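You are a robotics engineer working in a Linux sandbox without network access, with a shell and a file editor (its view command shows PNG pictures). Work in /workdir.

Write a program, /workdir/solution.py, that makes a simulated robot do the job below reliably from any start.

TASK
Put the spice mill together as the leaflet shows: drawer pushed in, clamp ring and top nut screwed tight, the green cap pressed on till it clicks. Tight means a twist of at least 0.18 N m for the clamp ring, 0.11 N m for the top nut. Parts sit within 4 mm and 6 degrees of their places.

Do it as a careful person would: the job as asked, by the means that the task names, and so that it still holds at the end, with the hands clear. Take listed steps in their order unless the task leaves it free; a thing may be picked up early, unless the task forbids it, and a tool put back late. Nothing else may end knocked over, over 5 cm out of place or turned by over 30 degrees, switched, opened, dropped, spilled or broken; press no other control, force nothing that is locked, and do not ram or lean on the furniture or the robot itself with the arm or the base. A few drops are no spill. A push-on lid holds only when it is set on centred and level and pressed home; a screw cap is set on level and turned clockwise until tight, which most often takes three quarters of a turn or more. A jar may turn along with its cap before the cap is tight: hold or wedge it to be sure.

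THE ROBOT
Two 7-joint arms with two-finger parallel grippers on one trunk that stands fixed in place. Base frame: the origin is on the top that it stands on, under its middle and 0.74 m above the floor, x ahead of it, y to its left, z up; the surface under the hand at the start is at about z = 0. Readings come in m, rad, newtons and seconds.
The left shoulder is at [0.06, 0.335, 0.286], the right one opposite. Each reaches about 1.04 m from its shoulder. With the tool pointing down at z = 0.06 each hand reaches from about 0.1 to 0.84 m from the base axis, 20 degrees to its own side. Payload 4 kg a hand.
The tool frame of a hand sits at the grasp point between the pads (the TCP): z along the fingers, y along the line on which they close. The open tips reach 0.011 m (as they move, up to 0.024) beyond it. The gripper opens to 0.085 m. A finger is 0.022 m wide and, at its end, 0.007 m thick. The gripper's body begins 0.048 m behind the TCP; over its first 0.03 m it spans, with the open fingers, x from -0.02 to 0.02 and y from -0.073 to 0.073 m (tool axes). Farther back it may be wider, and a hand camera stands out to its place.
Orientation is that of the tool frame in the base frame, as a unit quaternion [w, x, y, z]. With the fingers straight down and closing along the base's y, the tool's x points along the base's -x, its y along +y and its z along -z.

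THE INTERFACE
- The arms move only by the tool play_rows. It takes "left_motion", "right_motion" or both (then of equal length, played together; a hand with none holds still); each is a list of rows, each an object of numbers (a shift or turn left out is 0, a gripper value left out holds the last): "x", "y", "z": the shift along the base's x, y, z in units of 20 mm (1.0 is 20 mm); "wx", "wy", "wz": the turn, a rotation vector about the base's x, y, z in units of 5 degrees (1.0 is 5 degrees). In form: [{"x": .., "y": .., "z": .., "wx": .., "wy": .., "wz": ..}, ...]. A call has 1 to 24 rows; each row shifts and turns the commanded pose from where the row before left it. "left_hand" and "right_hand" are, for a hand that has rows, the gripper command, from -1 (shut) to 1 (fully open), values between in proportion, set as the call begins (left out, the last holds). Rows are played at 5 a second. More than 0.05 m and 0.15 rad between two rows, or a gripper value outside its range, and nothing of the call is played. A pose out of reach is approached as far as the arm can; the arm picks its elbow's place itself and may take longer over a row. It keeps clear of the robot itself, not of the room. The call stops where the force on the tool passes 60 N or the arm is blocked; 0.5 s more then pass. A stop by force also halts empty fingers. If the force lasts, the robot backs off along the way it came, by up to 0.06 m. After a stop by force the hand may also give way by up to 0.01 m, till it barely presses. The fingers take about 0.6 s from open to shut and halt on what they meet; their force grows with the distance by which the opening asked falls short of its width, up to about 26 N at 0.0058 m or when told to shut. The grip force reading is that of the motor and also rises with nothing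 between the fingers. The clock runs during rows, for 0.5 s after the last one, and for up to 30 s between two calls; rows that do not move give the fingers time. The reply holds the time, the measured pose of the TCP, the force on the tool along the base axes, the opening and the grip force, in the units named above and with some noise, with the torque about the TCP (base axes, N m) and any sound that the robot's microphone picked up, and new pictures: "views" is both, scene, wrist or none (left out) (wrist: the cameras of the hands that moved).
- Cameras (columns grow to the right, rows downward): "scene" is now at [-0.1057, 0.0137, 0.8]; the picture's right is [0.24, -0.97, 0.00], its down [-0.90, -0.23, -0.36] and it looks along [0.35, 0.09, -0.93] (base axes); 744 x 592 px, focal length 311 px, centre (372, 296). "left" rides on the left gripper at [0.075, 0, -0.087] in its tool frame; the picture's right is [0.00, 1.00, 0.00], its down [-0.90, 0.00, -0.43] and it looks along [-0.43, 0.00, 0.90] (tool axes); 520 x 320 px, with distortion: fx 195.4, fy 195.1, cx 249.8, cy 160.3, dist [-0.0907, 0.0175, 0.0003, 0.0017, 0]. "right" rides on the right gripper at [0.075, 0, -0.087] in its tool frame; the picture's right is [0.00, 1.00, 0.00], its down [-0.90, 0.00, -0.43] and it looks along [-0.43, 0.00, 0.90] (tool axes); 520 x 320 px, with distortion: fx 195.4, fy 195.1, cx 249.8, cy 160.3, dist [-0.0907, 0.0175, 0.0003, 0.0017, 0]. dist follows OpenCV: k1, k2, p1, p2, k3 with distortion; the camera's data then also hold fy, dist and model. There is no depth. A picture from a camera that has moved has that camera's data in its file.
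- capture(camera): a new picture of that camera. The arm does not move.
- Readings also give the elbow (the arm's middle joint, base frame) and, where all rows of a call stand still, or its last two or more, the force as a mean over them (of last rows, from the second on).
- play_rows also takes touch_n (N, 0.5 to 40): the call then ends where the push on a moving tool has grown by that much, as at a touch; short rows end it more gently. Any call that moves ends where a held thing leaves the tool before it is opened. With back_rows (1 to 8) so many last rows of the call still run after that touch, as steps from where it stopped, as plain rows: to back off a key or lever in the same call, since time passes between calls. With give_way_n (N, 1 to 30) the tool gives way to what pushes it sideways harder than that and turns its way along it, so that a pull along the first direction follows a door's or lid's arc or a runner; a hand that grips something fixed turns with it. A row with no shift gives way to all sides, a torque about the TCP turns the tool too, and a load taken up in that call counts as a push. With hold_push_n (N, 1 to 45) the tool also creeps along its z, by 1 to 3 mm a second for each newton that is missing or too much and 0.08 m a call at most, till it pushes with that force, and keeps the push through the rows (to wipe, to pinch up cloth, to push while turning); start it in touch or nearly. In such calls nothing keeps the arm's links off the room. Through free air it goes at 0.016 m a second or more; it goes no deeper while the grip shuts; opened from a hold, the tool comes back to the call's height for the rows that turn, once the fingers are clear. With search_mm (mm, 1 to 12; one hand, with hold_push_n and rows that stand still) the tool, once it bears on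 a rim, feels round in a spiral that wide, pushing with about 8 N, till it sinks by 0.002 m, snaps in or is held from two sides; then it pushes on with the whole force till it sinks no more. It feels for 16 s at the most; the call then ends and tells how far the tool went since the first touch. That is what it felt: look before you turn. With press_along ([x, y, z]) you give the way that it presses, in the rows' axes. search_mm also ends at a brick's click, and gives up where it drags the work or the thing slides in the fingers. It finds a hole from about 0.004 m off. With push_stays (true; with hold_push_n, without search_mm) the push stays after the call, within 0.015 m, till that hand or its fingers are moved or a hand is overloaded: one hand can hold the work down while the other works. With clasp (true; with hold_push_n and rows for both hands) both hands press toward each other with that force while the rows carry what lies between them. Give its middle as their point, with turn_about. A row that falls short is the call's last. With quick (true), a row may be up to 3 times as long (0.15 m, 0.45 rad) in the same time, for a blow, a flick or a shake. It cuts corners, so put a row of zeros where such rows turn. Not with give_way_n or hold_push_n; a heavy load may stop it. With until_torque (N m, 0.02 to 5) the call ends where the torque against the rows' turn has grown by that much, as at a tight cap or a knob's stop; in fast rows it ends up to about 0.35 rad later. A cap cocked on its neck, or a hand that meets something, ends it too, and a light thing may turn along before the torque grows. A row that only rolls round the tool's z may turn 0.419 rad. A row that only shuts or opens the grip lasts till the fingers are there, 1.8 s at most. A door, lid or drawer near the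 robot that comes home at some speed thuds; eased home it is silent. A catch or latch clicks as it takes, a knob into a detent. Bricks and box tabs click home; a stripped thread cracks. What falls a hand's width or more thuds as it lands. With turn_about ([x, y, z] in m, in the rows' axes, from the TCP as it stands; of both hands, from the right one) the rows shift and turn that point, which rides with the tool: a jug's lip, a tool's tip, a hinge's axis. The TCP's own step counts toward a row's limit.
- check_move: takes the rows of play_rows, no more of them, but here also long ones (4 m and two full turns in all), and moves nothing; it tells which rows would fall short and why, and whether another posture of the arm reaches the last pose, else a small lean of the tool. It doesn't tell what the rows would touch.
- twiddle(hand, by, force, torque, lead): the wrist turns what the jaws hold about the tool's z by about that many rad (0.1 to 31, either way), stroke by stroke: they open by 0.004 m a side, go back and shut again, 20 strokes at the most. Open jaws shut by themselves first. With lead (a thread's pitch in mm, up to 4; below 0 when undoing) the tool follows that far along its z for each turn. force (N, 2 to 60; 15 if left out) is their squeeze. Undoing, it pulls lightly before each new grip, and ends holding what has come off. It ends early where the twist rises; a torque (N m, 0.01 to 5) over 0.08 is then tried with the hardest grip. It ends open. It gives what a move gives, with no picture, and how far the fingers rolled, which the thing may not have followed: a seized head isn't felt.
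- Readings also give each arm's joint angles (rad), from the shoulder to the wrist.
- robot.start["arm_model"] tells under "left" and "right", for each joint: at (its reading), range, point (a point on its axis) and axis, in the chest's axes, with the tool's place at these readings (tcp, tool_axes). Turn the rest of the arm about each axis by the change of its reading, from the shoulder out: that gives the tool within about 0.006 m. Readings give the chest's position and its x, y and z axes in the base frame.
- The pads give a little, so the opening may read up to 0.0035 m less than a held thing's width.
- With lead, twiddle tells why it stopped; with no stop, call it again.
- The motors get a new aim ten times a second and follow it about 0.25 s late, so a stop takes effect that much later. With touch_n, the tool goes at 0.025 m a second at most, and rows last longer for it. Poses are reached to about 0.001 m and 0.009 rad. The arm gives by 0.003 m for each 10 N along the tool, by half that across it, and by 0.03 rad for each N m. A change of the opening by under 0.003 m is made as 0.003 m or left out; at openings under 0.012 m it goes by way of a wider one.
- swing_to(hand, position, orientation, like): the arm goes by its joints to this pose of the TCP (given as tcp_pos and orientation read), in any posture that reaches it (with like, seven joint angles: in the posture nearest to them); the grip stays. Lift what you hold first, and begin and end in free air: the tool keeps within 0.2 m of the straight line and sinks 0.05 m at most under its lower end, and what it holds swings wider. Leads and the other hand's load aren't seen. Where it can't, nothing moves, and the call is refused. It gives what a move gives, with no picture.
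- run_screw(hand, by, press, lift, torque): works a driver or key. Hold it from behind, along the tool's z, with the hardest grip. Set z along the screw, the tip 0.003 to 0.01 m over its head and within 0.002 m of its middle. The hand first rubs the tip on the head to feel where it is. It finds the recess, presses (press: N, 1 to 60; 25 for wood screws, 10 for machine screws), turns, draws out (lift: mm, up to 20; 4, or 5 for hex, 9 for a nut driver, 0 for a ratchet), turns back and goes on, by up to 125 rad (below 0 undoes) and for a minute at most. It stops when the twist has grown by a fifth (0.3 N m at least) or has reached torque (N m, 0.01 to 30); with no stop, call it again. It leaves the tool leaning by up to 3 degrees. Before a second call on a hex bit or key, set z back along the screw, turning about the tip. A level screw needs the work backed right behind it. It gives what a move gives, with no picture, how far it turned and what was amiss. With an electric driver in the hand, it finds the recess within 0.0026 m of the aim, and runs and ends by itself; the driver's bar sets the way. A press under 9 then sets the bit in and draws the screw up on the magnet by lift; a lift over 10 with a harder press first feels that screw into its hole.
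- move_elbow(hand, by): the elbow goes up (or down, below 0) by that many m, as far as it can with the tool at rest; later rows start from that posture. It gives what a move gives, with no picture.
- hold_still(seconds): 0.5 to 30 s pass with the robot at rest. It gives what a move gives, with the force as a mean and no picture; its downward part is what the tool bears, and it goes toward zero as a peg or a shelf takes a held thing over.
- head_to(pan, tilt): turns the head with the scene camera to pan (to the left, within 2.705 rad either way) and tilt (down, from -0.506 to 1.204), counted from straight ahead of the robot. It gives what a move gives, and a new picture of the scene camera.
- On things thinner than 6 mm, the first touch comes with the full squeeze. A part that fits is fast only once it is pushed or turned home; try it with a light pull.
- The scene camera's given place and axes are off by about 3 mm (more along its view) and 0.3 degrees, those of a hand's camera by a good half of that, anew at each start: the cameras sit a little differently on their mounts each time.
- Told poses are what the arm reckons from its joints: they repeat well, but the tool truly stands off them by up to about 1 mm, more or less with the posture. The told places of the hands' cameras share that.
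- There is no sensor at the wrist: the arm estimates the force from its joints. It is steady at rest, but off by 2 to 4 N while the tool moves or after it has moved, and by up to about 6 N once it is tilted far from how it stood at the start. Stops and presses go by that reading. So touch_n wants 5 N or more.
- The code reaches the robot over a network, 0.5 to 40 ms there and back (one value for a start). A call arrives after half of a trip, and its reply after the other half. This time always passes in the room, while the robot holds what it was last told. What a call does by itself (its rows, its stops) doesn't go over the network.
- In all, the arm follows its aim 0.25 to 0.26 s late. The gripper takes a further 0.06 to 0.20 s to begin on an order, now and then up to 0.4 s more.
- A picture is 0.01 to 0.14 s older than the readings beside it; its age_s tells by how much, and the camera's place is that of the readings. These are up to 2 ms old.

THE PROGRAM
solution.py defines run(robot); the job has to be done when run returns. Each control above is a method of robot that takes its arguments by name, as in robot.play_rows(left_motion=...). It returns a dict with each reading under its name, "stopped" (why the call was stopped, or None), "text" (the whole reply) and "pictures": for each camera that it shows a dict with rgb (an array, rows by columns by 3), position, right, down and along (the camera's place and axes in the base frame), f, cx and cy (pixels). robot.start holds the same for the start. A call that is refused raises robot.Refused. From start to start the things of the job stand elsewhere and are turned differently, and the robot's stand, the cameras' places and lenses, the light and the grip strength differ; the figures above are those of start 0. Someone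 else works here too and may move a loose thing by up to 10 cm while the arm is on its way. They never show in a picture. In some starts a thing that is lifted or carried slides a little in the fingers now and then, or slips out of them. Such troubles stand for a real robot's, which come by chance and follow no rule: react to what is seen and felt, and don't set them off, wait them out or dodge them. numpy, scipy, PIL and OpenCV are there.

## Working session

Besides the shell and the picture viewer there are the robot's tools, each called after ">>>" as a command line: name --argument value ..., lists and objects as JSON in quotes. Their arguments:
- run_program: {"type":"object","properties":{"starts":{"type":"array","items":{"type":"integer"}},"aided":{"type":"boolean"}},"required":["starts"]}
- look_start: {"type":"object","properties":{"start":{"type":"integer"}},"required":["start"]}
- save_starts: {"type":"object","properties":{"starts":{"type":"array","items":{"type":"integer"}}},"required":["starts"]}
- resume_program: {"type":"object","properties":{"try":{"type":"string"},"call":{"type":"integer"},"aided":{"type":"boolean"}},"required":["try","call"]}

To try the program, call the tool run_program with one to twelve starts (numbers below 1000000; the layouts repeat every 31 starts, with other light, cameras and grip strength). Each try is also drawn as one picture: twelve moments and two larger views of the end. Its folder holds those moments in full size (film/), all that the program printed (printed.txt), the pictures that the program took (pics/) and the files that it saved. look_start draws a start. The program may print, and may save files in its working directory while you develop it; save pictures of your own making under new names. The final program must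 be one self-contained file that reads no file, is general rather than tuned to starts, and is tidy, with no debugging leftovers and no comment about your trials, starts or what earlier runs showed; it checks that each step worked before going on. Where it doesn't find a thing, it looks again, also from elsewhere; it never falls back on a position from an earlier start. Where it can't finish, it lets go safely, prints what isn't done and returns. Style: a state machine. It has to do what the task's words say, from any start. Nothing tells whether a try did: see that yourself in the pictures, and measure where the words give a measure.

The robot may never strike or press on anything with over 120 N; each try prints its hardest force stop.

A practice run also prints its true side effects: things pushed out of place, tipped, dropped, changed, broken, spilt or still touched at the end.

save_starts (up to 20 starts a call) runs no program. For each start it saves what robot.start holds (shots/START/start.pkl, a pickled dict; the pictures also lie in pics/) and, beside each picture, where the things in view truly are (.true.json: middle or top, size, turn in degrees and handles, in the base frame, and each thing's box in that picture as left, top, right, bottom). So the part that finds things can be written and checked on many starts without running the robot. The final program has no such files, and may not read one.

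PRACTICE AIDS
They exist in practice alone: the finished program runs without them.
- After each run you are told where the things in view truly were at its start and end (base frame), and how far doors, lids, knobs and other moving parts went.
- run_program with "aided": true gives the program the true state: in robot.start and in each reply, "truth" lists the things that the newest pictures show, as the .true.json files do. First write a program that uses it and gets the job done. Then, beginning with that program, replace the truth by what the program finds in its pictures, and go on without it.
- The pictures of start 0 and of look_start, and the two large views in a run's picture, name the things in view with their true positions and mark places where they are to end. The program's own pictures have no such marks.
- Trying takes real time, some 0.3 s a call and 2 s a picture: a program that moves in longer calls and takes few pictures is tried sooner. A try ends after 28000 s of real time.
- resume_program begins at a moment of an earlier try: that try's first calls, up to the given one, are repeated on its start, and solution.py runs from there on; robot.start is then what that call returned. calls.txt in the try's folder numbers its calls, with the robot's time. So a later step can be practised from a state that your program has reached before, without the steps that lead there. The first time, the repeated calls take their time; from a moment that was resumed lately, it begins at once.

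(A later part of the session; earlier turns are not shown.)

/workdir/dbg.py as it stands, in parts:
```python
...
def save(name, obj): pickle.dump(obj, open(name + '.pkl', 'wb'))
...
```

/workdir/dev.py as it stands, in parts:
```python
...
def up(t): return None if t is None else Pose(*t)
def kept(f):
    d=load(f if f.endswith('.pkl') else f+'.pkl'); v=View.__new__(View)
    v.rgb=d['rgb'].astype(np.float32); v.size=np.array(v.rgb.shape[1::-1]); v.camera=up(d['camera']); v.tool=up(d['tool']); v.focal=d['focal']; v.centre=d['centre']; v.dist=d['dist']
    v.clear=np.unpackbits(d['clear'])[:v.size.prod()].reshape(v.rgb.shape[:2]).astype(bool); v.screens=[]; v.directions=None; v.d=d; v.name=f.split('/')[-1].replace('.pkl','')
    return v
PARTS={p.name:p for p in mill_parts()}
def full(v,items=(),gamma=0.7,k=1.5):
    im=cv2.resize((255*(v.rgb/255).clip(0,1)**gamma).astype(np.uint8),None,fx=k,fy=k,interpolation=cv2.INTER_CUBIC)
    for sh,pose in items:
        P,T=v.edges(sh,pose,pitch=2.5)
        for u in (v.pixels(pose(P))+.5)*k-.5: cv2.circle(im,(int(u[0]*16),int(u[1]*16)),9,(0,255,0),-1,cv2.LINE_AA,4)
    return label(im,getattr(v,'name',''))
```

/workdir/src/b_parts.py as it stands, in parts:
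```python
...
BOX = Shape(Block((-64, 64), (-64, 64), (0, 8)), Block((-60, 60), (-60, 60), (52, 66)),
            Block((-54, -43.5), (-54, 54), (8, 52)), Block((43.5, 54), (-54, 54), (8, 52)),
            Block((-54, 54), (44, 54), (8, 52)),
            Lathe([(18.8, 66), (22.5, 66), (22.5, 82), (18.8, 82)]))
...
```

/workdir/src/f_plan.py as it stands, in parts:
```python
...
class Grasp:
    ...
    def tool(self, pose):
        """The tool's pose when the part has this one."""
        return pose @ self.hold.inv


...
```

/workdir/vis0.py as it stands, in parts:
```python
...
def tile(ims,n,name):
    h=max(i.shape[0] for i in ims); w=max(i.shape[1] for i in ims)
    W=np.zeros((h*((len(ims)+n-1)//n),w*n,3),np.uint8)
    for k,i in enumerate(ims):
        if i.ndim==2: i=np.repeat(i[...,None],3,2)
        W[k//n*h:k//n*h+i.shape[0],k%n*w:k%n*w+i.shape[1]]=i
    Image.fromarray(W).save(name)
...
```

```bash
cd /workdir && cat src/f_plan.py src/g_skills.py
```

```text
# ----------------------------------------------------------------------------
# What stands where, and planning grasps and ways between it
# ----------------------------------------------------------------------------

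POST = Shape(Lathe([(0, 0), (62, 0), (62, 420), (0, 420)]))
MILL_ROOM = Shape(Lathe([(0, -20), (105, -20), (105, 60), (0, 60)]))
DRAWER_ROOM = Shape(Block((-62, 62), (-205, -60), (-20, 60)))
CRUISE = 0.075
DRAWER_OUT, DRAWER_LEFT = 0.112, 0.03
PITCHES = range(-165, 181, 15)


class Mishap(Exception):
    """A step did not go as it should."""


class World:
    """The board, the leaflet and the parts, as last seen."""

    def __init__(self, rig):
        self.rig = rig
        self.parts = {part.name: part for part in mill_parts()}
        self.box = self.parts['box']
        self.board = None
        self.reserved = []
        self.fixtures = {'post': (POST, Pose())}
        for hand in rig.hands:
            self.fixtures[hand.name + ' arm'] = (POST, Pose(level(hand.shoulder)))

    def seat(self, part):
        return self.box.pose @ Pose(np.array(part.seat) * MM)

    def inside_board(self, points):
        """How far these points lie inside the board's outline."""
        return (BOARD.high[:2] - np.abs(self.board.inv(points)[..., :2])).min(-1)

    def ground(self, points, margin=0.0):
        return np.where(self.inside_board(points) > -margin, BOARD_TOP, 0.0)

    def standing(self, without=()):
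        held = [hand.load.part for hand in self.rig.hands if hand.load]
        return [(part.shape, part.pose) for part in self.parts.values()
                if part.pose and part not in without and part not in held]

    def obstacles(self, hand=None, without=()):
        things = self.standing(without) + list(self.fixtures.values())
        if hand:
            other = self.rig.other(hand)
            things.append((gripper(other.opening), other.pose))
        return things

    def room(self, shape, pose, things, most=0.02):
        """The gap between a shape and the nearest of these things, as far as it is under `most`."""
        return min([most] + [gap_between(shape, pose, *thing, most) for thing in things])

    def headroom(self, shape, pose):
        points = pose(shape.points)
        return float((points[:, 2] - self.ground(points, 2 * MM)).min())

    def way_room(self, hand, way, opening, without=()):
        things = self.obstacles(hand, without)
        bodies = [(gripper(opening), Pose())] + ([(hand.load.part.shape, hand.load.hold)] if hand.load else [])
        return min(min(self.room(shape, tool @ hold, things), self.headroom(shape, tool @ hold))
                   for tool in way for shape, hold in bodies)

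    def route(self, hand, goal, opening):
        """The lowest way to the goal that keeps clear of everything, or None."""
        start = hand.aim
        bodies = [(gripper(opening), Pose())] + ([(hand.load.part.shape, hand.load.hold)] if hand.load else [])
        wanted = min(0.015, 0.7 * self.way_room(hand, [start, goal], opening))
        floor = max(start.p[2], goal.p[2]) if length(goal.p - start.p) < 0.1 else max(
            tool.p[2] + CRUISE - (tool @ hold)(shape.points)[:, 2].min()
            for tool in (start, goal) for shape, hold in bodies)
        ways = []
        for height in [min(floor, start.p[2], goal.p[2])] * (length(goal.p - start.p) < 0.1) + [
                floor + 0.04 * k for k in range(10)]:
            up, over = (tool.shifted(EZ * max(0.0, height - tool.p[2])) for tool in (start, goal))
            way = hand.across(up, over)
            if up.p[2] > start.p[2] + MM:
                way = hand.straight(start, up) + [up] + way
            if over.p[2] > goal.p[2] + MM:
                way = way + [over] + hand.straight(over, goal)
            halves = [Pose((a.p + b.p) / 2, b.R) for a, b in zip([start] + way, way)]
            if self.way_room(hand, way + halves, opening) >= wanted:
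                ways.append((max(hand.strain(tool, roll=False) for tool in way), len(ways), way))
                if ways[-1][0] < 1:
                    break
        return min(ways)[2] if ways else None

    def free_spots(self, part, count):
        """Flat places within easy reach of both hands where there is most room around a part."""
        spots = np.array([self.board([x, y, 0]) for x in np.arange(-0.26, 0.13, 0.02)
                          for y in np.arange(-0.4, 0.41, 0.02)])
        spots[:, 2] = self.ground(spots)
        spread = np.hypot(*(part.shape.high - part.shape.low)[:2]) / 2
        spots = spots[np.abs(self.inside_board(spots)) > spread + 0.01]
        room = np.full(len(spots), 0.07 + spread)
        for shape, pose in self.obstacles(without=[part]) + self.reserved:
            outline = pose(shape.points[::3])[:, :2]
            room = np.minimum(room, np.linalg.norm(spots[:, None, :2] - outline, axis=2).min(1))
            room[shape.distance(pose.inv(spots + 5 * MM * EZ)) < 0] = 0
        awkward = np.array([sum(max(0, hand.strain(Pose(spot + 0.02 * EZ, frame(-EZ, EX)), roll=False) - 0.5)
                                for hand in self.rig.hands) for spot in spots])
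        merit = room - 0.02 * np.minimum(awkward, 3) + 2 * spots[:, 2] - 0.03 * np.linalg.norm(spots - part.middle, axis=1)
        chosen = []
        for spot in spots[np.argsort(-merit)]:
            if len(chosen) < count and all(length(spot - other) > 0.05 for other in chosen):
                chosen.append(spot)
        return chosen


@dataclass(eq=False)
class Grasp:
    """A way to hold a part: `hold` is the part's pose in the tool's frame."""
    part: Part
    handle: Handle
    hand: Hand
    hold: Pose
    pitch: float
    opening: float = WIDEST

    @property
    def width(self):
        return self.handle.width * MM

    def tool(self, pose):
        """The tool's pose when the part has this one."""
        return pose @ self.hold.inv


def tool_axes(part, handle, pitches):
    """Orientations of the tool, in the part's frame, that close across a handle."""
    first = bearing(part.pose.R.T @ np.cross(EZ, part.pose.z)) if part.pose.tilt > 3 else 0
    for side in first + np.arange(0, 360, 15) if handle.wall is None else (handle.wall, handle.wall + 180):
        closing = heading(side)
        for pitch in pitches:
            z = about(closing, pitch) @ -EZ
            R = np.column_stack([np.cross(closing, z), closing, z])
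            if abs((part.pose.R @ closing)[2]) < 0.45 and angle(part.pose.R @ z, -EZ) < 68:
                yield R, pitch


def holds(handle, R, pitch):
    """Poses of the part in a tool so turned, the firmest first."""
    tip = tip_reach(handle.width * MM)
    if pitch == 0:
        return [Pose(handle.point(handle.low + rise) - R[:, 2] * tip, R).inv for rise in (0, 1.5, 3)]
    line = np.array([handle.point(h) for h in np.linspace(handle.low - 1, handle.high, 12)])
    options = []
    for height, depth, aside in itertools.product(np.linspace(handle.low + 2, handle.high - 2, 4),
                                                  (2, 4, 7), (0, -4, 4, -7, 7)):
        hold = Pose(handle.point(height) - R @ [aside * MM, 0, tip - depth * MM], R).inv
        inside = hold(line)
        cover = np.clip(np.minimum(11 * MM - np.abs(inside[:, 0]), tip - inside[:, 2]), 0, 3 * MM).mean()
        options.append((-cover + 0.01 * MM * abs(aside), len(options), hold))
    return [hold for cover, _, hold in sorted(options) if cover < -1.2 * MM]


class Planner:
    """Chooses the hand and the grasp for taking a part from where it is to one of several poses."""

    APPROACH = 0.045

    def __init__(self, world):
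        self.world = world

    def ease(self, hand, tool):
        """The cost of reaching for this pose; infinite where the arm cannot."""
        strain = max(hand.strain(tool), hand.strain(tool.shifted(-self.APPROACH * tool.z)))
        return strain + length(level(tool.p - hand.shoulder)) if strain < 1 else np.inf

    def pads_clear(self, grasp, pose):
        tip, half = tip_reach(grasp.width), grasp.width / 2
        corners = grasp.tool(pose)(list(itertools.product(
            (-0.011, 0.011), (-half - 0.01, -half, half, half + 0.01), (tip, tip - 0.03))))
        return (corners[:, 2] - self.world.ground(corners, 2 * MM)).min() > 0.6 * MM

    def room(self, grasp, pose):
        """The least gap round the open hand on its way in to a part with this pose."""
        world, tool, shape = self.world, grasp.tool(pose), gripper(grasp.opening)
        if world.headroom(shape, tool) < 0 or gap_between(shape, tool, grasp.part.shape, pose, MM) < 0:
            return -1.0
        things = world.obstacles(without=[grasp.part])
        return min(world.room(shape, tool.shifted(-back * tool.z), things) for back in (0, 0.02, self.APPROACH))

    def options(self, part, handles, pitches, hands):
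        found = []
        for handle in handles:
            for R, pitch in tool_axes(part, handle, pitches):
                poses = holds(handle, R, pitch)
                for hand in hands if poses else ():
                    tool = part.pose @ poses[0].inv
                    cost = self.ease(hand, tool) + angle(tool.z, -EZ) / 60
                    if np.isfinite(cost):
                        found.append((cost, [Grasp(part, handle, hand, hold, pitch) for hold in poses]))
        return sorted(found, key=lambda option: option[0])

    def choose(self, part, handles, pitches, goals=None, hands=None, dislike=None):
        """The best grasp and where it takes the part; `goals(grasp)` lists the poses that would do."""
        best = (np.inf, None, None)
        for cost, grasps in self.options(part, handles, pitches, hands or self.world.rig.hands):
            if cost >= best[0]:
                break
            cost += dislike(grasps[0]) if dislike else 0
            grasps = [grasp for grasp in grasps if self.pads_clear(grasp, part.pose)]
            if cost >= best[0] or not grasps:
                continue
            cost += self.crowding(grasps[0], part.pose)
            if goals is None:
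                best = min(best, (cost, grasps[0], None), key=lambda option: option[0])
                continue
            ends = [(cost + extra + self.ease(grasps[0].hand, grasps[0].tool(goal)), goal)
                    for extra, goal in goals(grasps[0])] if cost < best[0] else []
            for total, goal in sorted(ends, key=lambda end: end[0])[:6]:
                grasp = next((grasp for grasp in grasps if self.pads_clear(grasp, goal)), None)
                if grasp and total < best[0]:
                    grasp.opening = grasps[0].opening
                    total += self.tightness(self.room(grasp, goal)) + (
                        0 if grasp is grasps[0] else self.tightness(self.room(grasp, part.pose)))
                    best = min(best, (total, grasp, goal), key=lambda option: option[0])
        return best[1:]

    def crowding(self, grasp, pose):
        """Sets how wide the hand opens for a grasp, and gives the cost of the things around it."""
        costs = []
        for spare, cost in ((14 * MM, 0), (7 * MM, 0.4)):
            grasp.opening = min(WIDEST, grasp.width + spare)
            costs.append((cost + self.tightness(self.room(grasp, pose)), grasp.opening))
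            if costs[-1][0] < 0.4:
                break
        cost, grasp.opening = min(costs)
        return cost

    @staticmethod
    def tightness(room):
        return np.inf if room < 1.5 * MM else 2 * max(0.0, 1 - room / 0.012) ** 2

    def site(self):
        """Where to build the mill, and the parts that have to be cleared from there."""
        world, box = self.world, self.world.box
        drawer = world.parts['drawer']
        sites = [(0.6, Pose(world.board([x, y, BOARD_TOP]), about(EZ, yaw)))
                 for x in np.arange(-0.07, 0.071, 0.02) for y in np.arange(-0.34, 0.341, 0.02)
                 for yaw in range(0, 360, 15) if abs(world.board([x, y, 0])[1]) < 0.16]
        if box.pose.tilt < 1 and world.inside_board(box.pose(BOX.solids[0].corners)).min() > -0.01:
            sites.append((0, box.pose))
        loose = [part for part in world.parts.values() if part is not box and part.pose]
        outlines = [(part, part.pose(part.shape.points[::4])) for part in loose]
        outlines += [(None, pose(shape.points[::4])) for shape, pose in world.fixtures.values()]
        outlines = [(part, points[points[:, 2] < 0.15]) for part, points in outlines]
        ranked = []
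        for cost, site in sites:
            cost += 3 * length(level(site.p) - [0.32, 0, 0]) + length(site.p - box.pose.p)
            blockers = []
            for part, points in outlines:
                local = level(site.inv(points))
                gap = np.hypot(local[:, 0], local[:, 1]).min() - MILL_ROOM.high[0]
                if part is not drawer:
                    gap = min(gap, DRAWER_ROOM.distance(local).min())
                cost += 0.3 * np.clip(1 - gap / 0.04, 0, 1)
                if gap < 0:
                    cost += np.inf if part is None or part.name == 'spindle' else 1
                    blockers.append(part)
            ranked.append((cost, len(ranked), site, blockers))
        for cost, _, site, blockers in sorted(ranked):
            if np.isfinite(cost) and self.workable(site):
                return site, blockers
        raise Mishap('there is no place to build the mill')

    def workable(self, site):
        """Whether both hands can work over a box standing here, and the left or right one at its drawer."""
        hands, drawer = self.world.rig.hands, self.world.parts['drawer']
        if any(hand.strain(Pose(site(height * EZ), frame(-EZ, EX)), roll=False) > 0.4
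               for hand in hands for height in (0.08, 0.3)):
            return False
        front = drawer.handles[0].point(10) + np.array(drawer.seat) * MM
        hand = min(hands, key=lambda hand: length(hand.shoulder - drawer.middle))
        tools = [[site @ Pose(front - out * EY, frame(-EZ, side * EX)) for out in (DRAWER_OUT, 0)] for side in (1, -1)]
        return all(hand.strain(tool, roll=False) < 0.6 for tool in tools[0]) and all(
            self.world.room(gripper(0.02), pair[0], self.world.fixtures.values()) > 0.015 for pair in tools)


# ----------------------------------------------------------------------------
# Moving, looking and handling parts
# ----------------------------------------------------------------------------


class Worker:
    """What the robot can do with a part."""

    def __init__(self, robot):
        self.rig = Rig(robot)
        self.world = World(self.rig)
        self.planner = Planner(self.world)

    # ---- moving ----

    def resting_pose(self, hand):
        return Pose(level(hand.shoulder) + 0.36 * heading(70 * hand.side) + 0.33 * EZ, frame(-EZ, EX))

    def park(self, hand):
        if length(hand.aim.p - self.resting_pose(hand).p) > 0.02:
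            self.travel(hand, self.resting_pose(hand), alone=False)

    def travel(self, hand, goal, opening=None, alone=True):
        if alone:
            self.park(self.rig.other(hand))
        way = self.world.route(hand, goal, max(hand.opening, opening or 0))
        if way is None:
            raise Mishap('no free way for the %s hand' % hand.name)
        self.expect_no_stop(self.rig.play({hand: way}, {hand: opening}))
        if length(hand.pose.p - goal.p) > 0.004:
            self.expect_no_stop(self.rig.grip(hand, opening))
        if length(hand.pose.p - goal.p) > 0.004 or length(turn_between(hand.pose.R, goal.R)) > 0.04:
            hand.aim = hand.pose
            raise Mishap('the %s hand fell short of its goal' % hand.name)
        if not hand.sure:
            hand.aim, hand.sure = hand.pose, True

    def expect_no_stop(self, stopped):
        if stopped:
            raise Mishap(stopped)

    def slide(self, hand, goal, opening=None, stride=0.015):
        self.expect_no_stop(self.rig.move(hand, goal, opening, stride))

    def lower(self, hand, goal, force=10):
        """Goes straight to the goal or till something is touched; gives how far short it ended."""
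        way = unit(goal.p - hand.aim.p)
        self.expect_no_stop(self.rig.touch(hand, goal, force))
        return float((goal.p - hand.pose.p) @ way)

    # ---- looking ----

    def look(self, hand, subject=()):
        view = self.rig.look(hand)
        view.screens = self.world.standing(without=subject)
        if hand.load and hand.load.part not in subject:
            view.screens.append((hand.load.part.shape, view.tool @ hand.load.hold))
        return view

    def viewpoint(self, part, R):
        """A pose of a tool so turned from which its camera has the part in the middle."""
        distance = max(0.175, 0.09 + 1.5 * part.shape.radius)
        return Pose(part.middle - R @ MOUNT(EZ * distance), R)

    def calibrate(self, hand):
        """Finds where the hand's camera truly sits, from views of the box with the wrist rolled."""
        box = self.world.box
        rows, found = [], []
        for roll in (-110, 0, 110):
            above = box.pose([0, 0, 0.14])
            self.travel(hand, Pose(above, hand.unrolled(above, -EZ) @ about(EZ, roll)), WIDEST)
            view = self.look(hand, [box])
            fit = fit_shape(BOX, box.pose, [view], freedom(10, (0.2, 0.2, 5)), (6, 4, 3, 2, 1.2, 0.8))
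            rows.append(np.hstack([np.eye(3)[:, :2], -view.tool.R]))
            found.append(fit.pose.p - [0, 0, BOARD_TOP])
        rows, found = np.vstack(rows), np.concatenate(found)
        solution = np.linalg.lstsq(rows, found, rcond=None)[0]
        print('calib', hand.name, solution * 1e3, np.abs(rows @ solution - found).max() * 1e3, fit.support)
        hand.mount = hand.mount.shifted(solution[2:])
        box.pose = Pose([*solution[:2], BOARD_TOP], about(EZ, fit.pose.yaw))

    # ---- taking and letting go ----

    def close_on(self, grasp):
        hand, part = grasp.hand, grasp.part
        tool = grasp.tool(part.pose)
        self.travel(hand, tool.shifted(-Planner.APPROACH * tool.z), grasp.opening)
        if self.lower(hand, tool) > 2.5 * MM:
            raise Mishap('the fingers met something on their way to the ' + part.name)
        self.expect_no_stop(self.rig.grip(hand, 0))
        if not -4 * MM < hand.opening - grasp.width < 2 * MM:
            raise Mishap('the fingers did not close on the ' + part.name)
        seen = (hand.pose.inv @ part.pose).p - grasp.hold.p
        grasp.hold = grasp.hold.shifted(seen * [1, 0, 1])
        hand.load = grasp

    def let_go(self, hand, back=Planner.APPROACH):
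        grasp = hand.load
        grasp.part.pose = hand.pose @ grasp.hold
        hand.load = None
        self.rig.grip(hand, grasp.opening)
        self.slide(hand, hand.aim.shifted(-back * hand.aim.z))

    def take(self, part, handles, pitches, goals=None, dislike=None):
        """Plans a grasp, looks again from close by, and lifts the part. Gives the grasp and its goal."""
        hands = None
        for _ in range(3):
            grasp, goal = self.planner.choose(part, handles, pitches, goals, hands, dislike)
            if grasp is None:
                return None, None
            before = part.pose
            self.inspect(grasp)
            if length(part.pose.p - before.p) < 5 * MM and length(turn_between(before.R, part.pose.R)) < 0.06:
                self.close_on(grasp)
                self.slide(grasp.hand, grasp.hand.aim.shifted(0.035 * EZ))
                return grasp, goal
        raise Mishap('the %s does not stay where it is seen' % part.name)

    def set_down(self, hand, goal):
        tool = hand.load.tool(goal)
        self.travel(hand, tool.shifted(0.02 * EZ))
        if self.lower(hand, tool.shifted(-MM * EZ)) > 8 * MM:
            raise Mishap('something lies where the %s was to go' % hand.load.part.name)
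        self.let_go(hand)

    def move_part(self, part, goals):
        grasp, goal = self.take(part, part.handles, PITCHES, goals)
        if grasp is None:
            raise Mishap('no grasp moves the ' + part.name)
        self.set_down(grasp.hand, goal)

    def restage(self, part):
        """Moves a part to a free flat spot and stands it up there; from upside down it is laid on its side."""
        spots = self.world.free_spots(part, 5)
        shape = part.shape
        overturned = part.pose.tilt > 115

        def goals(grasp):
            closing = grasp.hold.R[1]
            R = about(closing, -90 * np.sign(grasp.pitch)) if overturned else np.eye(3)
            foot = R @ shape.middle * [1, 1, 0] + EZ * (shape.points @ R[2]).min()
            poses = [(0.1 * rank, Pose(spot, about(EZ, yaw)) @ Pose(-foot, R))
                     for rank, spot in enumerate(spots) for yaw in range(0, 360, 30)]
            leans = [angle(grasp.tool(pose).z, -EZ) for _, pose in poses[:1]]
            return [(cost + leans[0] / 60, pose) for cost, pose in poses] if leans[0] < 68 else []

        self.move_part(part, goals)
```

```bash
cd /workdir && cat dbg.py exlib.py ex.py dev.py mk; cat runs/013_start10/printed.txt | head -120; ls runs/013_start10
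```

```text
import pickle, time, os, re
np.set_printoptions(precision=2, suppress=True, linewidth=200)
NAMES = {'box': 'spice mill box', 'drawer': 'mill drawer', 'spindle': 'mill spindle', 'hopper': 'mill hopper', 'lid': 'hopper lid', 'crank': 'mill crank', 'knob': 'crank knob', 'cap': 'knob cap'}
def save(name, obj): pickle.dump(obj, open(name + '.pkl', 'wb'))
def pp(p): return None if p is None else (p.p, p.R)
def up(t): return None if t is None else Pose(*t)
class Spy:
    def __init__(self, robot):
        self.r = robot; self.n = 0; self.T = {}; self.Refused = robot.Refused; self.start = dict(robot.start); self.note(robot.start); self.last = robot.start; self.verbose = False
    def note(self, o):
        for t in o.get('truth') or []: self.T[t['name']] = t
    def __getattr__(self, k):
        def f(**a):
            self.n += 1
            o = getattr(self.r, k)(**a); self.note(o); self.last = o
            return o
        return f
    def truth(self, name): return self.T.get(NAMES.get(name, name))
    def said(self):
        return ' | '.join(l for l in self.last['text'].splitlines() if not re.match(r'(left|right)_|(left|right) joints allow|chest|head pan|time:|truth', l))[:600]
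def mark(w, name, extra=None):
    s = w.rig.robot
    save('mark_' + name, dict(n=s.n, T=s.T, arm_model=s.start['arm_model'], board=pp(w.world.board), extra=extra,
        fixtures={k: pp(v[1]) for k, v in w.world.fixtures.items()},
        parts={k: (pp(p.pose), p.fitted) for k, p in w.world.parts.items()},
        hands={h.name: (pp(h.mount), pp(h.aim), h.load and (h.load.part.name, h.load.part.handles.index(h.load.handle), pp(h.load.hold), h.load.pitch, h.load.opening)) for h in w.rig.hands}))
    print('MARK', name, 'call', s.n, 't', w.rig.reply['time'])
def restore(robot, path, cls):
    d = pickle.load(open(path, 'rb')); s = Spy(robot); s.start['arm_model'] = d['arm_model']; s.n = d['n']; s.T = {**d['T'], **s.T}
    w = cls(s); w.world.board = up(d['board'])
    for k, v in d['fixtures'].items(): w.world.fixtures[k] = ({'leaflet': LEAFLET, 'holder': HOLDER}.get(k, POST), up(v))
    for k, (p, f) in d['parts'].items(): w.world.parts[k].pose = up(p); w.world.parts[k].fitted = f
    for h in w.rig.hands:
        m, a, l = d['hands'][h.name]; h.mount = up(m); h.aim = up(a); h.sure = False
        if l: p = w.world.parts[l[0]]; h.load = Grasp(p, p.handles[l[1]], h, up(l[2]), l[3], l[4])
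    return w, d['extra']
def keep(view, name, w=None):
    save(name, dict(rgb=view.rgb.astype(np.float16), camera=pp(view.camera), tool=pp(view.tool), focal=view.focal, centre=view.centre, dist=view.dist, clear=np.packbits(view.clear),
        T=w and dict(w.rig.robot.T), parts=w and {k: pp(p.pose) for k, p in w.world.parts.items()},
        loads=w and {h.name: (h.load.part.name, pp(h.load.hold)) for h in w.rig.hands if h.load}))
def tell(w, h, tag=''):
    print(tag, 't', w.rig.reply['time'], 'p', np.round(h.pose.p * 1e3, 1), 'err', np.round((h.pose.p - h.aim.p) * 1e3, 1), 'F', h.force, 'M', h.moment, 'op', h.opening, '|', w.rig.robot.said())
def tt(w, *names):
    for n in names:
        t = w.rig.robot.truth(n); print('   T', n, t and (np.round(np.array(t['centre']) * 1e3), t['yaw'], t['tilt'], t['foot_top_z']))
def from_truth(w):
    s = w.rig.robot; b = s.truth('white work board')['centre']; w.world.board = Pose([b[0], b[1], 0])
    w.world.fixtures['leaflet'] = (LEAFLET, Pose([b[0] + 0.145, b[1] + 0.19, 0], about(EY, 28.7)))
    for p in w.world.parts.values():
        t = s.truth(p.name)
        if t:
            R = about(EZ, t['yaw']); p.pose = Pose(np.array(t['centre']) - R @ p.shape.middle, R)
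            if t['tilt'] == 0: p.pose.p[2] = 0.012 if p.pose.p[2] > 0.006 else 0
    w.world.fixtures['holder'] = (HOLDER, w.world.parts['spindle'].pose)
class Dev(Worker):
    k = 0
    def inspect(w, g):
        part, h = g.part, g.hand
        w.travel(h, w.viewpoint(part, g.tool(part.pose).R), g.opening)
        v = w.look(h, [part]); Dev.k += 1; keep(v, 'see%d_%s' % (Dev.k, part.name), w)
        f = fit_shape(part.shape, part.pose, [v], freedom((5, 5, 0.3), (0.1, 0.1, 0.1 if part.round else 3)), (4, 3, 2, 1.2, 0.8))
        print(part.name, h.name, 'seen', (f.pose.p - part.pose.p) * 1e3, round(f.support, 2), 'open', g.opening, 'pitch', g.pitch); part.pose = Pose([*f.pose.p[:2], float(w.world.ground(f.pose.p))], about(EZ, f.pose.yaw))
    def take(w, part, *a, **k):
        for _ in range(3):
            try: return Worker.take(w, part, *a, **k)
            except Mishap as e:
                print('RETRY', part.name, e); h = min(w.rig.hands, key=lambda h: h.pose.p[2]); h.load = None
                w.rig.grip(h, h.opening + 0.01); w.slide(h, h.aim.shifted(0.1 * EZ)); w.look(h)
                t = w.rig.robot.truth(part.name); R = about(EZ, t['yaw']); part.pose = Pose(np.array(t['centre']) - R @ part.shape.middle, R); tt(w, part.name)
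        raise Mishap('gave up')
def take(w, name, goals=None):
    part = w.world.parts[name]
    if name == 'spindle': hold = w.world.fixtures.pop('holder')
    g, goal = w.take(part, part.fitting_handles, [0], goals)
    if g is None:
        w.restage(part); tt(w, name); g, goal = w.take(part, part.fitting_handles, [0], goals)
    tell(w, g.hand, 'taken')
    if name == 'spindle': w.world.fixtures['holder'] = hold
    return g
def inhand(w, h, tag, v=None):
    g = h.load
    if v is None: v = w.look(h, [g.part]); keep(v, tag, w)
    v.screens = []
    f = fit_shape(g.part.shape, g.hold, [v], freedom((2, 0.5, 2), (0.5, 2, 0.1 if g.part.round else 2)), (3, 2, 1.2, 0.8), [v.tool])
    m = g.part.shape.middle
    print(tag, 'hold', g.hold(m) * 1e3, 'fit-', (f.pose(m) - g.hold(m)) * 1e3, np.degrees(turn_between(g.hold.R, f.pose.R)), round(f.support, 2), f.samples)
    return f
def spun(w, g, seat):
    h = g.hand
    return min((seat @ Pose(R=about(EZ, a)) for a in range(0, 360, 15)), key=lambda s: abs(h.roll(g.tool(s))))
def see_box(w, h, tag):
    box = w.world.box
    v = w.look(h, [box]); keep(v, tag, w)
    f = fit_shape(BOX, box.pose, [v], freedom((5, 5, 0.5), (0.1, 0.1, 3)), (4, 3, 2, 1.2, 0.8))
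    print(tag, 'box', (f.pose.p - box.pose.p) * 1e3, round(wrap(f.pose.yaw - box.pose.yaw), 2), round(f.support, 2), f.samples)
    box.pose = Pose(f.pose.p, about(EZ, f.pose.yaw))
    return v
def do_drawer(w):
    W = w.world; d = W.parts['drawer']
    g = take(w, 'drawer', lambda g: [(0, W.seat(d).shifted(-DRAWER_OUT * W.box.pose.R[:, 1]))]); h = g.hand
    out = -W.box.pose.R[:, 1]
    w.travel(h, g.tool(W.seat(d)).shifted(0.11 * out + 0.003 * EZ))
    v = see_box(w, h, 'front'); f = inhand(w, h, 'front', v)
    out = -W.box.pose.R[:, 1]
    w.slide(h, g.tool(W.seat(d)).shifted(0.11 * out + 0.003 * EZ))
    w.lower(h, g.tool(W.seat(d)).shifted(0.03 * out + 0.003 * EZ))
    w.let_go(h, 0.04)
    T = Pose(W.box.pose([0, -0.135, 0.022]) + EZ * tip_reach(0), h.aim.R)
    w.slide(h, Pose([*T.p[:2], h.aim.p[2]], T.R), 0); w.slide(h, T)
    w.slide(h, T.shifted(-0.041 * out), stride=0.005); tell(w, h, 'pushed')
    w.slide(h, h.aim.shifted(0.015 * out)); w.slide(h, h.aim.shifted(0.08 * EZ)); see_box(w, h, 'shut'); tt(w, 'drawer', 'box')
    d.pose = W.seat(d)
def over(w, name, hover):
    W = w.world; b = W.parts[name]; g = take(w, name); h = g.hand
    w.travel(h, g.tool(spun(w, g, W.seat(b))).shifted(hover * EZ))
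    v = see_box(w, h, name + '_over'); inhand(w, h, name + '_over', v)
    return b, g, h, g.tool(spun(w, g, W.seat(b)))
def done(w, h, b, back=0.05):
    w.let_go(h, back); b.pose = w.world.seat(b); b.fitted = True; keep(w.look(h), b.name + '_done', w); tt(w, b.name, 'box'); mark(w, b.name.split()[0] + '_done')
def run(robot):
    t0 = time.time(); w, _ = restore(robot, '/workdir/runs/009_start10/mark_calibrated.pkl', Dev); L, R = w.rig.hands; W = w.world
    do_drawer(w)
    b, g, h, T = over(w, 'burr ring', 0.045); w.slide(h, T.shifted(0.02 * EZ)); print(w.lower(h, T.shifted(0.003 * EZ))); done(w, h, b)
    b, g, h, T = over(w, 'clamp ring', 0.06); w.slide(h, T.shifted(0.02 * EZ)); mark(w, 'clamp_over')
    print(w.lower(h, T)); tell(w, h, 'in'); keep(w.look(h), 'clamp_on', w); tt(w, 'clamp ring', 'box')
    for k in range(3):
        w.rig.twiddle(h, by=6.0, force=20, torque=0.25, lead=1.5); tell(w, h, 'tw'); keep(w.look(h), 'clamp_tw%d' % k, w); tt(w, 'clamp ring', 'box')
        if 'fingers rolled: 6' not in w.rig.robot.said() and k: break
    done(w, h, b)
    b, g, h, T = over(w, 'spindle', 0.06); w.slide(h, T.shifted(0.04 * EZ)); print(w.lower(h, T.shifted(-0.002 * EZ))); tell(w, h, 'in'); done(w, h, b, 0.08)
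    print(time.time() - t0)
import glob,pickle,json,sys,time,os
from PIL import Image
_src=''.join(open(f).read() for f in sorted(glob.glob('/workdir/src/[a-y]_*.py')))
exec(compile(_src,'all.py','exec'))
np.set_printoptions(precision=2,suppress=True,linewidth=200)
from vis0 import tile,load,loadpic
def q2R(q): return Rotation.from_quat([q[1],q[2],q[3],q[0]]).as_matrix()
def overlay(view,items,c=None,w=None,size=400,gamma=0.7,col=(0,255,0)):
    c=items[0][1](items[0][0].middle) if c is None else c; w=w or items[0][0].radius*2.3
    uv=view.pixels(c); half=w/view.metres_per_pixel(c)/2/max(0.5,unit(c-view.camera.p)@view.camera.z); k=size/2/half
    M=np.array([[k,0,size/2-k*uv[0]],[0,k,size/2-k*uv[1]]])
    im=cv2.warpAffine(view.rgb,M,(size,size),flags=cv2.INTER_CUBIC); im=np.clip(im,0,255); im=(255*(im/max(60,np.percentile(im,99.5))).clip(0,1)**gamma).astype(np.uint8).copy()
    for sh,pose in items:
        P,T=view.edges(sh,pose,pitch=2)
        for u in view.pixels(pose(P))*k+M[:,2]: cv2.circle(im,(int(u[0]*16),int(u[1]*16)),12,col,-1,cv2.LINE_AA,4)
    return im
def label(im,t): cv2.putText(im,str(t),(3,14),0,0.45,(0,0,0),3); cv2.putText(im,str(t),(3,14),0,0.45,(255,255,0),1); return im
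def up(t): return None if t is None else Pose(*t)
def kept(f):
    d=load(f if f.endswith('.pkl') else f+'.pkl'); v=View.__new__(View)
    v.rgb=d['rgb'].astype(np.float32); v.size=np.array(v.rgb.shape[1::-1]); v.camera=up(d['camera']); v.tool=up(d['tool']); v.focal=d['focal']; v.centre=d['centre']; v.dist=d['dist']
    v.clear=np.unpackbits(d['clear'])[:v.size.prod()].reshape(v.rgb.shape[:2]).astype(bool); v.screens=[]; v.directions=None; v.d=d; v.name=f.split('/')[-1].replace('.pkl','')
    return v
PARTS={p.name:p for p in mill_parts()}
def full(v,items=(),gamma=0.7,k=1.5):
    im=cv2.resize((255*(v.rgb/255).clip(0,1)**gamma).astype(np.uint8),None,fx=k,fy=k,interpolation=cv2.INTER_CUBIC)
    for sh,pose in items:
        P,T=v.edges(sh,pose,pitch=2.5)
        for u in (v.pixels(pose(P))+.5)*k-.5: cv2.circle(im,(int(u[0]*16),int(u[1]*16)),9,(0,255,0),-1,cv2.LINE_AA,4)
    return label(im,getattr(v,'name',''))
#!/bin/sh
cd /workdir; cat src/[a-y]_*.py dbg.py exlib.py ${1:-ex.py} > solution.py; python3 -c "import ast;ast.parse(open('solution.py').read())"
drawer left seen [-0.25 -0.25  0.02] 0.59 open 0.0204 pitch 0
RETRY drawer the fingers did not close on the drawer
   T drawer (array([289., 406.,  32.]), 27.0, 0, [0.012, 0.052])
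drawer left seen [-0.39 -0.48  0.02] 0.57 open 0.0204 pitch 0
taken t 92.1 p [305.  372.  103.2] err [-0.5 -0.2  0.7] F [ 1.8 -1.2 -1.2] M [ 0.06  0.22 -0.31] op 0.0067 | 
front box [ 1.18  0.64 -0.  ] -0.15 0.61 233
front hold [ -0.41 -37.3   36.05] fit- [-0.2   0.21  2.62] [-0.09 -0.59  0.43] 0.52 368
pushed t 107.9 p [215.   10.3  58.6] err [0.5 0.7 0.3] F [ 0.8 -0.2  1.2] M [-0.22  0.04 -0.04] op 0.0 | 
shut box [1.33 0.05 0.08] 0.12 0.39 385
   T drawer (array([185.,   9.,  29.]), -90.0, 13, [-0.005, 0.063])
   T box (array([321.,   9.,  53.]), -90.0, 0, [0.012, 0.094])
burr ring right seen [ 0.21 -0.42 -0.01] 0.41 open 0.05 pitch 0
taken t 136.4 p [219.9 308.4  85.5] err [-0.3 -0.2  0.3] F [-2.5 -0.8 -1. ] M [ 0.09 -0.49  0.09] op 0.036 | 
burr ring_over box [ 1.35  0.61 -0.01] 0.26 0.43 285
burr ring_over hold [-0.31  0.   27.2 ] fit- [-0.66  0.13  1.2 ] [ 0.01  1.77 -0.  ] 0.69 140
0.012033207624403868
   T burr ring (array([311.,  10., 105.]), -29.0, 0, [0.094, 0.116])
   T box (array([321.,   9.,  53.]), -90.0, 0, [0.012, 0.094])
MARK burr_done call 70 t 145.3
clamp ring right seen [-1.2   0.96 -0.02] 0.59 open 0.068 pitch 0
taken t 155.0 p [163.4 184.2  57.1] err [-0.4  0.2 -0.3] F [-1.1 -0.9 -2.5] M [ 0.18 -0.37  0.  ] op 0.054 | 
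clamp ring_over box [-0.31  0.01  0.02] 0.13 0.52 270
clamp ring_over hold [ 0.22  0.   14.3 ] fit- [-0.51  0.11  1.49] [-0.03  1.13  0.  ] 0.56 192
MARK clamp_over call 79 t 160.1
0.01701486454554387
in t 161.2 p [310.    9.8 126.4] err [-0.7  0.2 -0. ] F [-0.3  0.2  0.4] M [ 0.01 -0.08  0.19] op 0.0536 | stopped in row 3 (right hand): the force on the tool changed by as much as was asked; the commanded pose now lies on the row's line, as far along as the tool got
   T clamp ring (array([311.,  10., 113.]), -125.0, 0, [0.105, 0.121])
   T box (array([321.,   9.,  53.]), -90.0, 0, [0.012, 0.094])
tw t 184.0 p [311.2   9.7 125.3] err [0. 0. 0.] F [-0.9 -1.3  0. ] M [ 0.3  -0.26  0.09] op 0.0679 | fingers rolled: 6.004 | strokes: 3
   T clamp ring (array([311.,   9., 112.]), -110.0, 0, [0.104, 0.12])
   T box (array([321.,   9.,  53.]), -90.0, 0, [0.012, 0.094])
tw t 216.3 p [310.1   8.9 125.2] err [0. 0. 0.] F [-0.4  0.7  1.3] M [ 0.1  -0.13  0.11] op 0.0679 | fingers rolled: 6.004 | strokes: 3
   T clamp ring (array([310.,   8., 112.]), -94.0, 0, [0.104, 0.12])
   T box (array([321.,   9.,  53.]), -90.0, 0, [0.012, 0.094])
   T clamp ring (array([310.,   8., 112.]), -94.0, 0, [0.104, 0.12])
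   T box (array([321.,   9.,  53.]), -90.0, 0, [0.012, 0.094])
MARK clamp_done call 88 t 220.1
spindle left seen [-1.18 -1.23 -0.01] 0.6 open 0.025 pitch 0
taken t 234.6 p [389.1 218.4 152.1] err [ 0.3 -0.4  0.5] F [ 0.5 -0.7 -0.1] M [-0.1   0.06  0.01] op 0.0108 | 
spindle_over box [-2.07 -1.34 -0.02] -0.35 0.43 185
spindle_over hold [-0.18  0.   38.5 ] fit- [-0.47  0.1   0.12] [ 0.37 -0.48  0.  ] 0.54 184
0.01593424577911182
in t 240.7 p [309.8   8.  186. ] err [ 0.9 -0.4 -0. ] F [ 1.  -1.4  3.7] M [ 0.2   0.24 -0.05] op 0.0108 | stopped in row 8 (left hand): the force on the tool changed by as much as was asked; the commanded pose now lies on the row's line, as far along as the tool got
   T spindle (array([360.,   9., 119.]), -121.0, 59, [0.072, 0.166])
   T box (array([321.,   9.,  53.]), -90.0, 0, [0.012, 0.094])
MARK spindle_done call 102 t 244.3
279.55538272857666
burr ring_done.pkl
burr ring_over.pkl
calls.txt
clamp ring_done.pkl
clamp ring_over.pkl
clamp_on.pkl
clamp_tw0.pkl
clamp_tw1.pkl
film
film.png
front.pkl
mark_burr_done.pkl
mark_clamp_done.pkl
mark_clamp_over.pkl
mark_spindle_done.pkl
pics
printed.txt
see1_drawer.pkl
see2_drawer.pkl
see3_burr ring.pkl
see4_clamp ring.pkl
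see5_spindle.pkl
shut.pkl
solution.py
spindle_done.pkl
spindle_over.pkl
```

```bash
cd /workdir && cat runs/013_start10/calls.txt | sed -n 25,70p | cut -c1-200; ls runs runs/013_start10/film
```

```text
25 64.6 s play_rows
26 68.0 s play_rows
27 68.8 s play_rows
28 74.2 s play_rows
29 76.0 s play_rows
30 76.7 s play_rows
31 77.5 s play_rows
32 79.8 s play_rows
33 80.8 s play_rows
34 81.9 s play_rows
35 83.9 s play_rows
36 84.6 s play_rows
37 85.8 s play_rows
38 86.5 s play_rows
39 87.5 s play_rows
40 89.8 s play_rows
41 90.9 s play_rows
42 92.1 s play_rows
43 97.7 s play_rows
44 98.4 s play_rows
45 99.4 s play_rows
46 101.0 s play_rows
47 102.0 s play_rows
48 103.1 s play_rows
49 104.1 s play_rows
50 105.6 s play_rows
51 107.9 s play_rows
52 108.9 s play_rows
53 110.6 s play_rows
54 111.4 s play_rows
55 116.9 s play_rows
56 118.4 s play_rows
57 124.7 s play_rows
58 130.0 s play_rows
59 130.8 s play_rows
60 131.5 s play_rows
61 133.9 s play_rows
62 135.3 s play_rows
63 136.4 s play_rows
64 139.4 s play_rows
65 140.1 s play_rows
66 141.1 s play_rows
67 142.3 s play_rows
68 143.3 s play_rows
69 144.6 s play_rows
70 145.3 s play_rows
runs:
002_start1
003_start0
004_start0
005_start0
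006_start11
006_start13
007_start0
007_start11
007_start7
008_start0
008_start1
008_start13
008_start2
008_start5
008_start7
009_start10
009_start5
010_start10
011_start10
012_start10
013_start10

runs/013_start10/film:
00_68s.png
01_80s.png
02_86s.png
03_98s.png
04_109s.png
05_117s.png
06_132s.png
07_139s.png
08_158s.png
09_216s.png
10_228s.png
11_244s.png
```

View /workdir/start0/pics/000_scene.png

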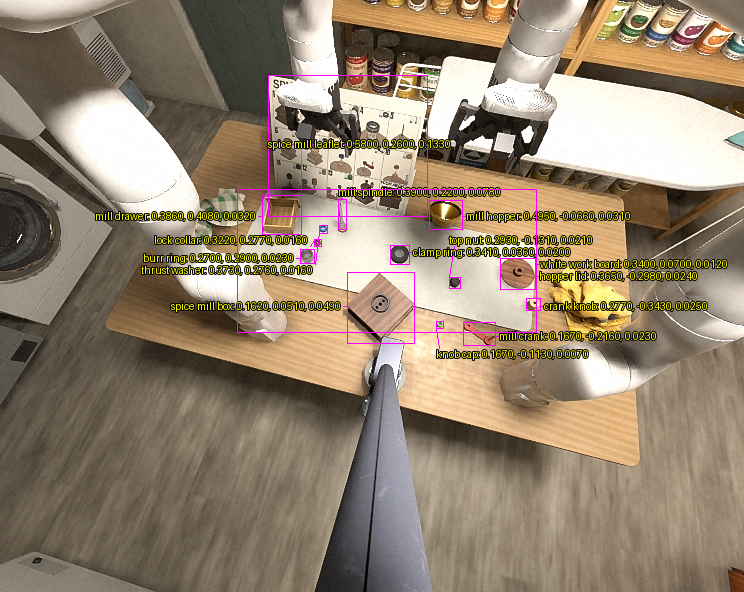

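```bash
cd /workdir && cat > t.py <<'E'
from dev import *
ims=[]
for f in ['runs/013_start10/front','runs/013_start10/shut']:
    v=kept(f); P={k:up(p) for k,p in v.d['parts'].items()}
    it=[(BOX,P['box'])]
    for h,(n,hold) in v.d['loads'].items(): it.append((PARTS[n].shape,v.tool@up(hold)))
    ims.append(full(v,it)); ims.append(full(v))
Image.fromarray(tile(ims,2)).save('pics/t.png')
E
python3 t.py; cat vis0.py | grep -n "def tile" -A8; cat runs/010_start10/printed.txt | head -40
```

```text
34:def tile(ims,n,name):
35-    h=max(i.shape[0] for i in ims); w=max(i.shape[1] for i in ims)
36-    W=np.zeros((h*((len(ims)+n-1)//n),w*n,3),np.uint8)
37-    for k,i in enumerate(ims):
38-        if i.ndim==2: i=np.repeat(i[...,None],3,2)
39-        W[k//n*h:k//n*h+i.shape[0],k%n*w:k%n*w+i.shape[1]]=i
40-    Image.fromarray(W).save(name)
41-def load(f): return pickle.load(open(f,'rb'))
42-def loadpic(f):
drawer left seen [ 0.15 -0.38  0.01] 0.6 open 0.0204 pitch 0
RETRY drawer the fingers did not close on the drawer
   T drawer (array([289., 406.,  32.]), 27.0, 0, [0.012, 0.052])
drawer left seen [-0.3  -0.2   0.02] 0.6 open 0.0204 pitch 0
taken t 92.2 p [304.8 372.2 104.3] err [-0.7 -0.3  1.8] F [ 0.8 -0.8 -0.8] M [ 0.12  0.15 -0.2 ] op 0.0067 | left joints allow a turn about the tool's z of: [5.061, -4.538]
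front t 97.8 p [139.7   8.5  83.3] err [-0.4 -0.5  1.8] F [-0.7 -2.1  0.3] M [ 0.19 -0.07 -0.18] op 0.0067 | left joints allow a turn about the tool's z of: [4.014, -4.189]
front box [ 0.94  0.98 -0.03] -0.1 0.61 245
front hold [  0.08 -37.3   37.5 ] fit- [-0.06  0.17  1.17] [-0.04 -0.37  0.23] 0.55 362
   T drawer (array([177.,   9.,  44.]), -90.0, 1, [0.023, 0.065])
   T box (array([308.,   9.,  53.]), -90.0, 0, [0.012, 0.094])
MARK drawer_front call 44 t 98.5
0.00021725193148407375
in t 103.0 p [220.8   9.8  82.9] err [-0.2 -0.1  1.4] F [ 2.4  0.4 -0.3] M [-0.18  0.59 -0.05] op 0.0067 | left joints allow a turn about the tool's z of: [3.84, -4.538]
0.0020331588729149024
down t 103.8 p [220.9   9.1  80.5] err [-0.1 -0.8  2. ] F [1.2 0.1 1.1] M [ 0.04  0.51 -0.01] op 0.0067 | left joints allow a turn about the tool's z of: [3.84, -4.538]
   T drawer (array([259.,   9.,  42.]), -91.0, 0, [0.022, 0.062])
   T box (array([308.,   9.,  53.]), -90.0, 0, [0.012, 0.094])
0.009018004991009678
pushed t 111.5 p [214.2  10.   58.4] err [0.  0.1 2.1] F [-0.3 -0.9  0.1] M [0.03 0.11 0.09] op 0.0 | left joints allow a turn about the tool's z of: [3.84, -4.538] | stopped in row 8 (left hand): the force on the tool changed by as much as was asked; the commanded pose now lies on the row's line, as far along as the tool got
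[-0.   -0.09  0.05]
shut box [ 0.8  -0.59 -0.01] 0.12 0.69 382
   T drawer (array([289.,   9.,  42.]), -90.0, 0, [0.022, 0.062])
   T box (array([309.,   9.,  53.]), -90.0, 0, [0.012, 0.094])
MARK drawer_done call 56 t 114.7
burr ring right seen [ 1.19  0.19 -0.01] 0.46 open 0.05 pitch 0
taken t 139.9 p [220.9 308.2  86.2] err [-0.3 -1.   3. ] F [ 0.5 -1.5 -2.8] M [0.29 0.04 0.08] op 0.036 | right joints allow a turn about the tool's z of: [4.363, -2.269]
burr_over box [0.51 0.41 0.1 ] -0.18 0.7 280
burr_over hold [-0.46  0.   27.7 ] fit- [-0.04  0.02  1.9 ] [-0.    1.61 -0.  ] 0.62 140
MARK burr_over call 67 t 143.4
above t 144.4 p [309.8   8.6 141.2] err [ 0.  -1.1  2.4] F [-1.5 -0.3  1.7] M [ 0.24 -0.27  0.12] op 0.0355 | right joints allow a turn about the tool's z of: [4.363, -4.014]
0.002246645479774493
in t 145.7 p [309.5   8.7 123. ] err [-0.3 -1.   2.2] F [-1.5 -0.6  0.1] M [ 0.12 -0.38  0.16] op 0.0355 | right joints allow a turn about the tool's z of: [4.363, -4.014]
   T burr ring (array([310.,   9.,  89.]), -23.0, 0, [0.078, 0.1])
   T box (array([309.,   9.,  53.]), -90.0, 0, [0.012, 0.094])
MARK burr_done call 72 t 148.6
131.8742651939392Traceback (most recent call last):
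  File "/workdir/t.py", line 8, in <module>
    Image.fromarray(tile(ims,2)).save('pics/t.png')
                    ~~~~^^^^^^^
TypeError: tile() missing 1 required positional argument: 'name'
```

View /workdir/pics/t.png

```text
The path /workdir/pics/t.png does not exist. Please provide a valid path.
```

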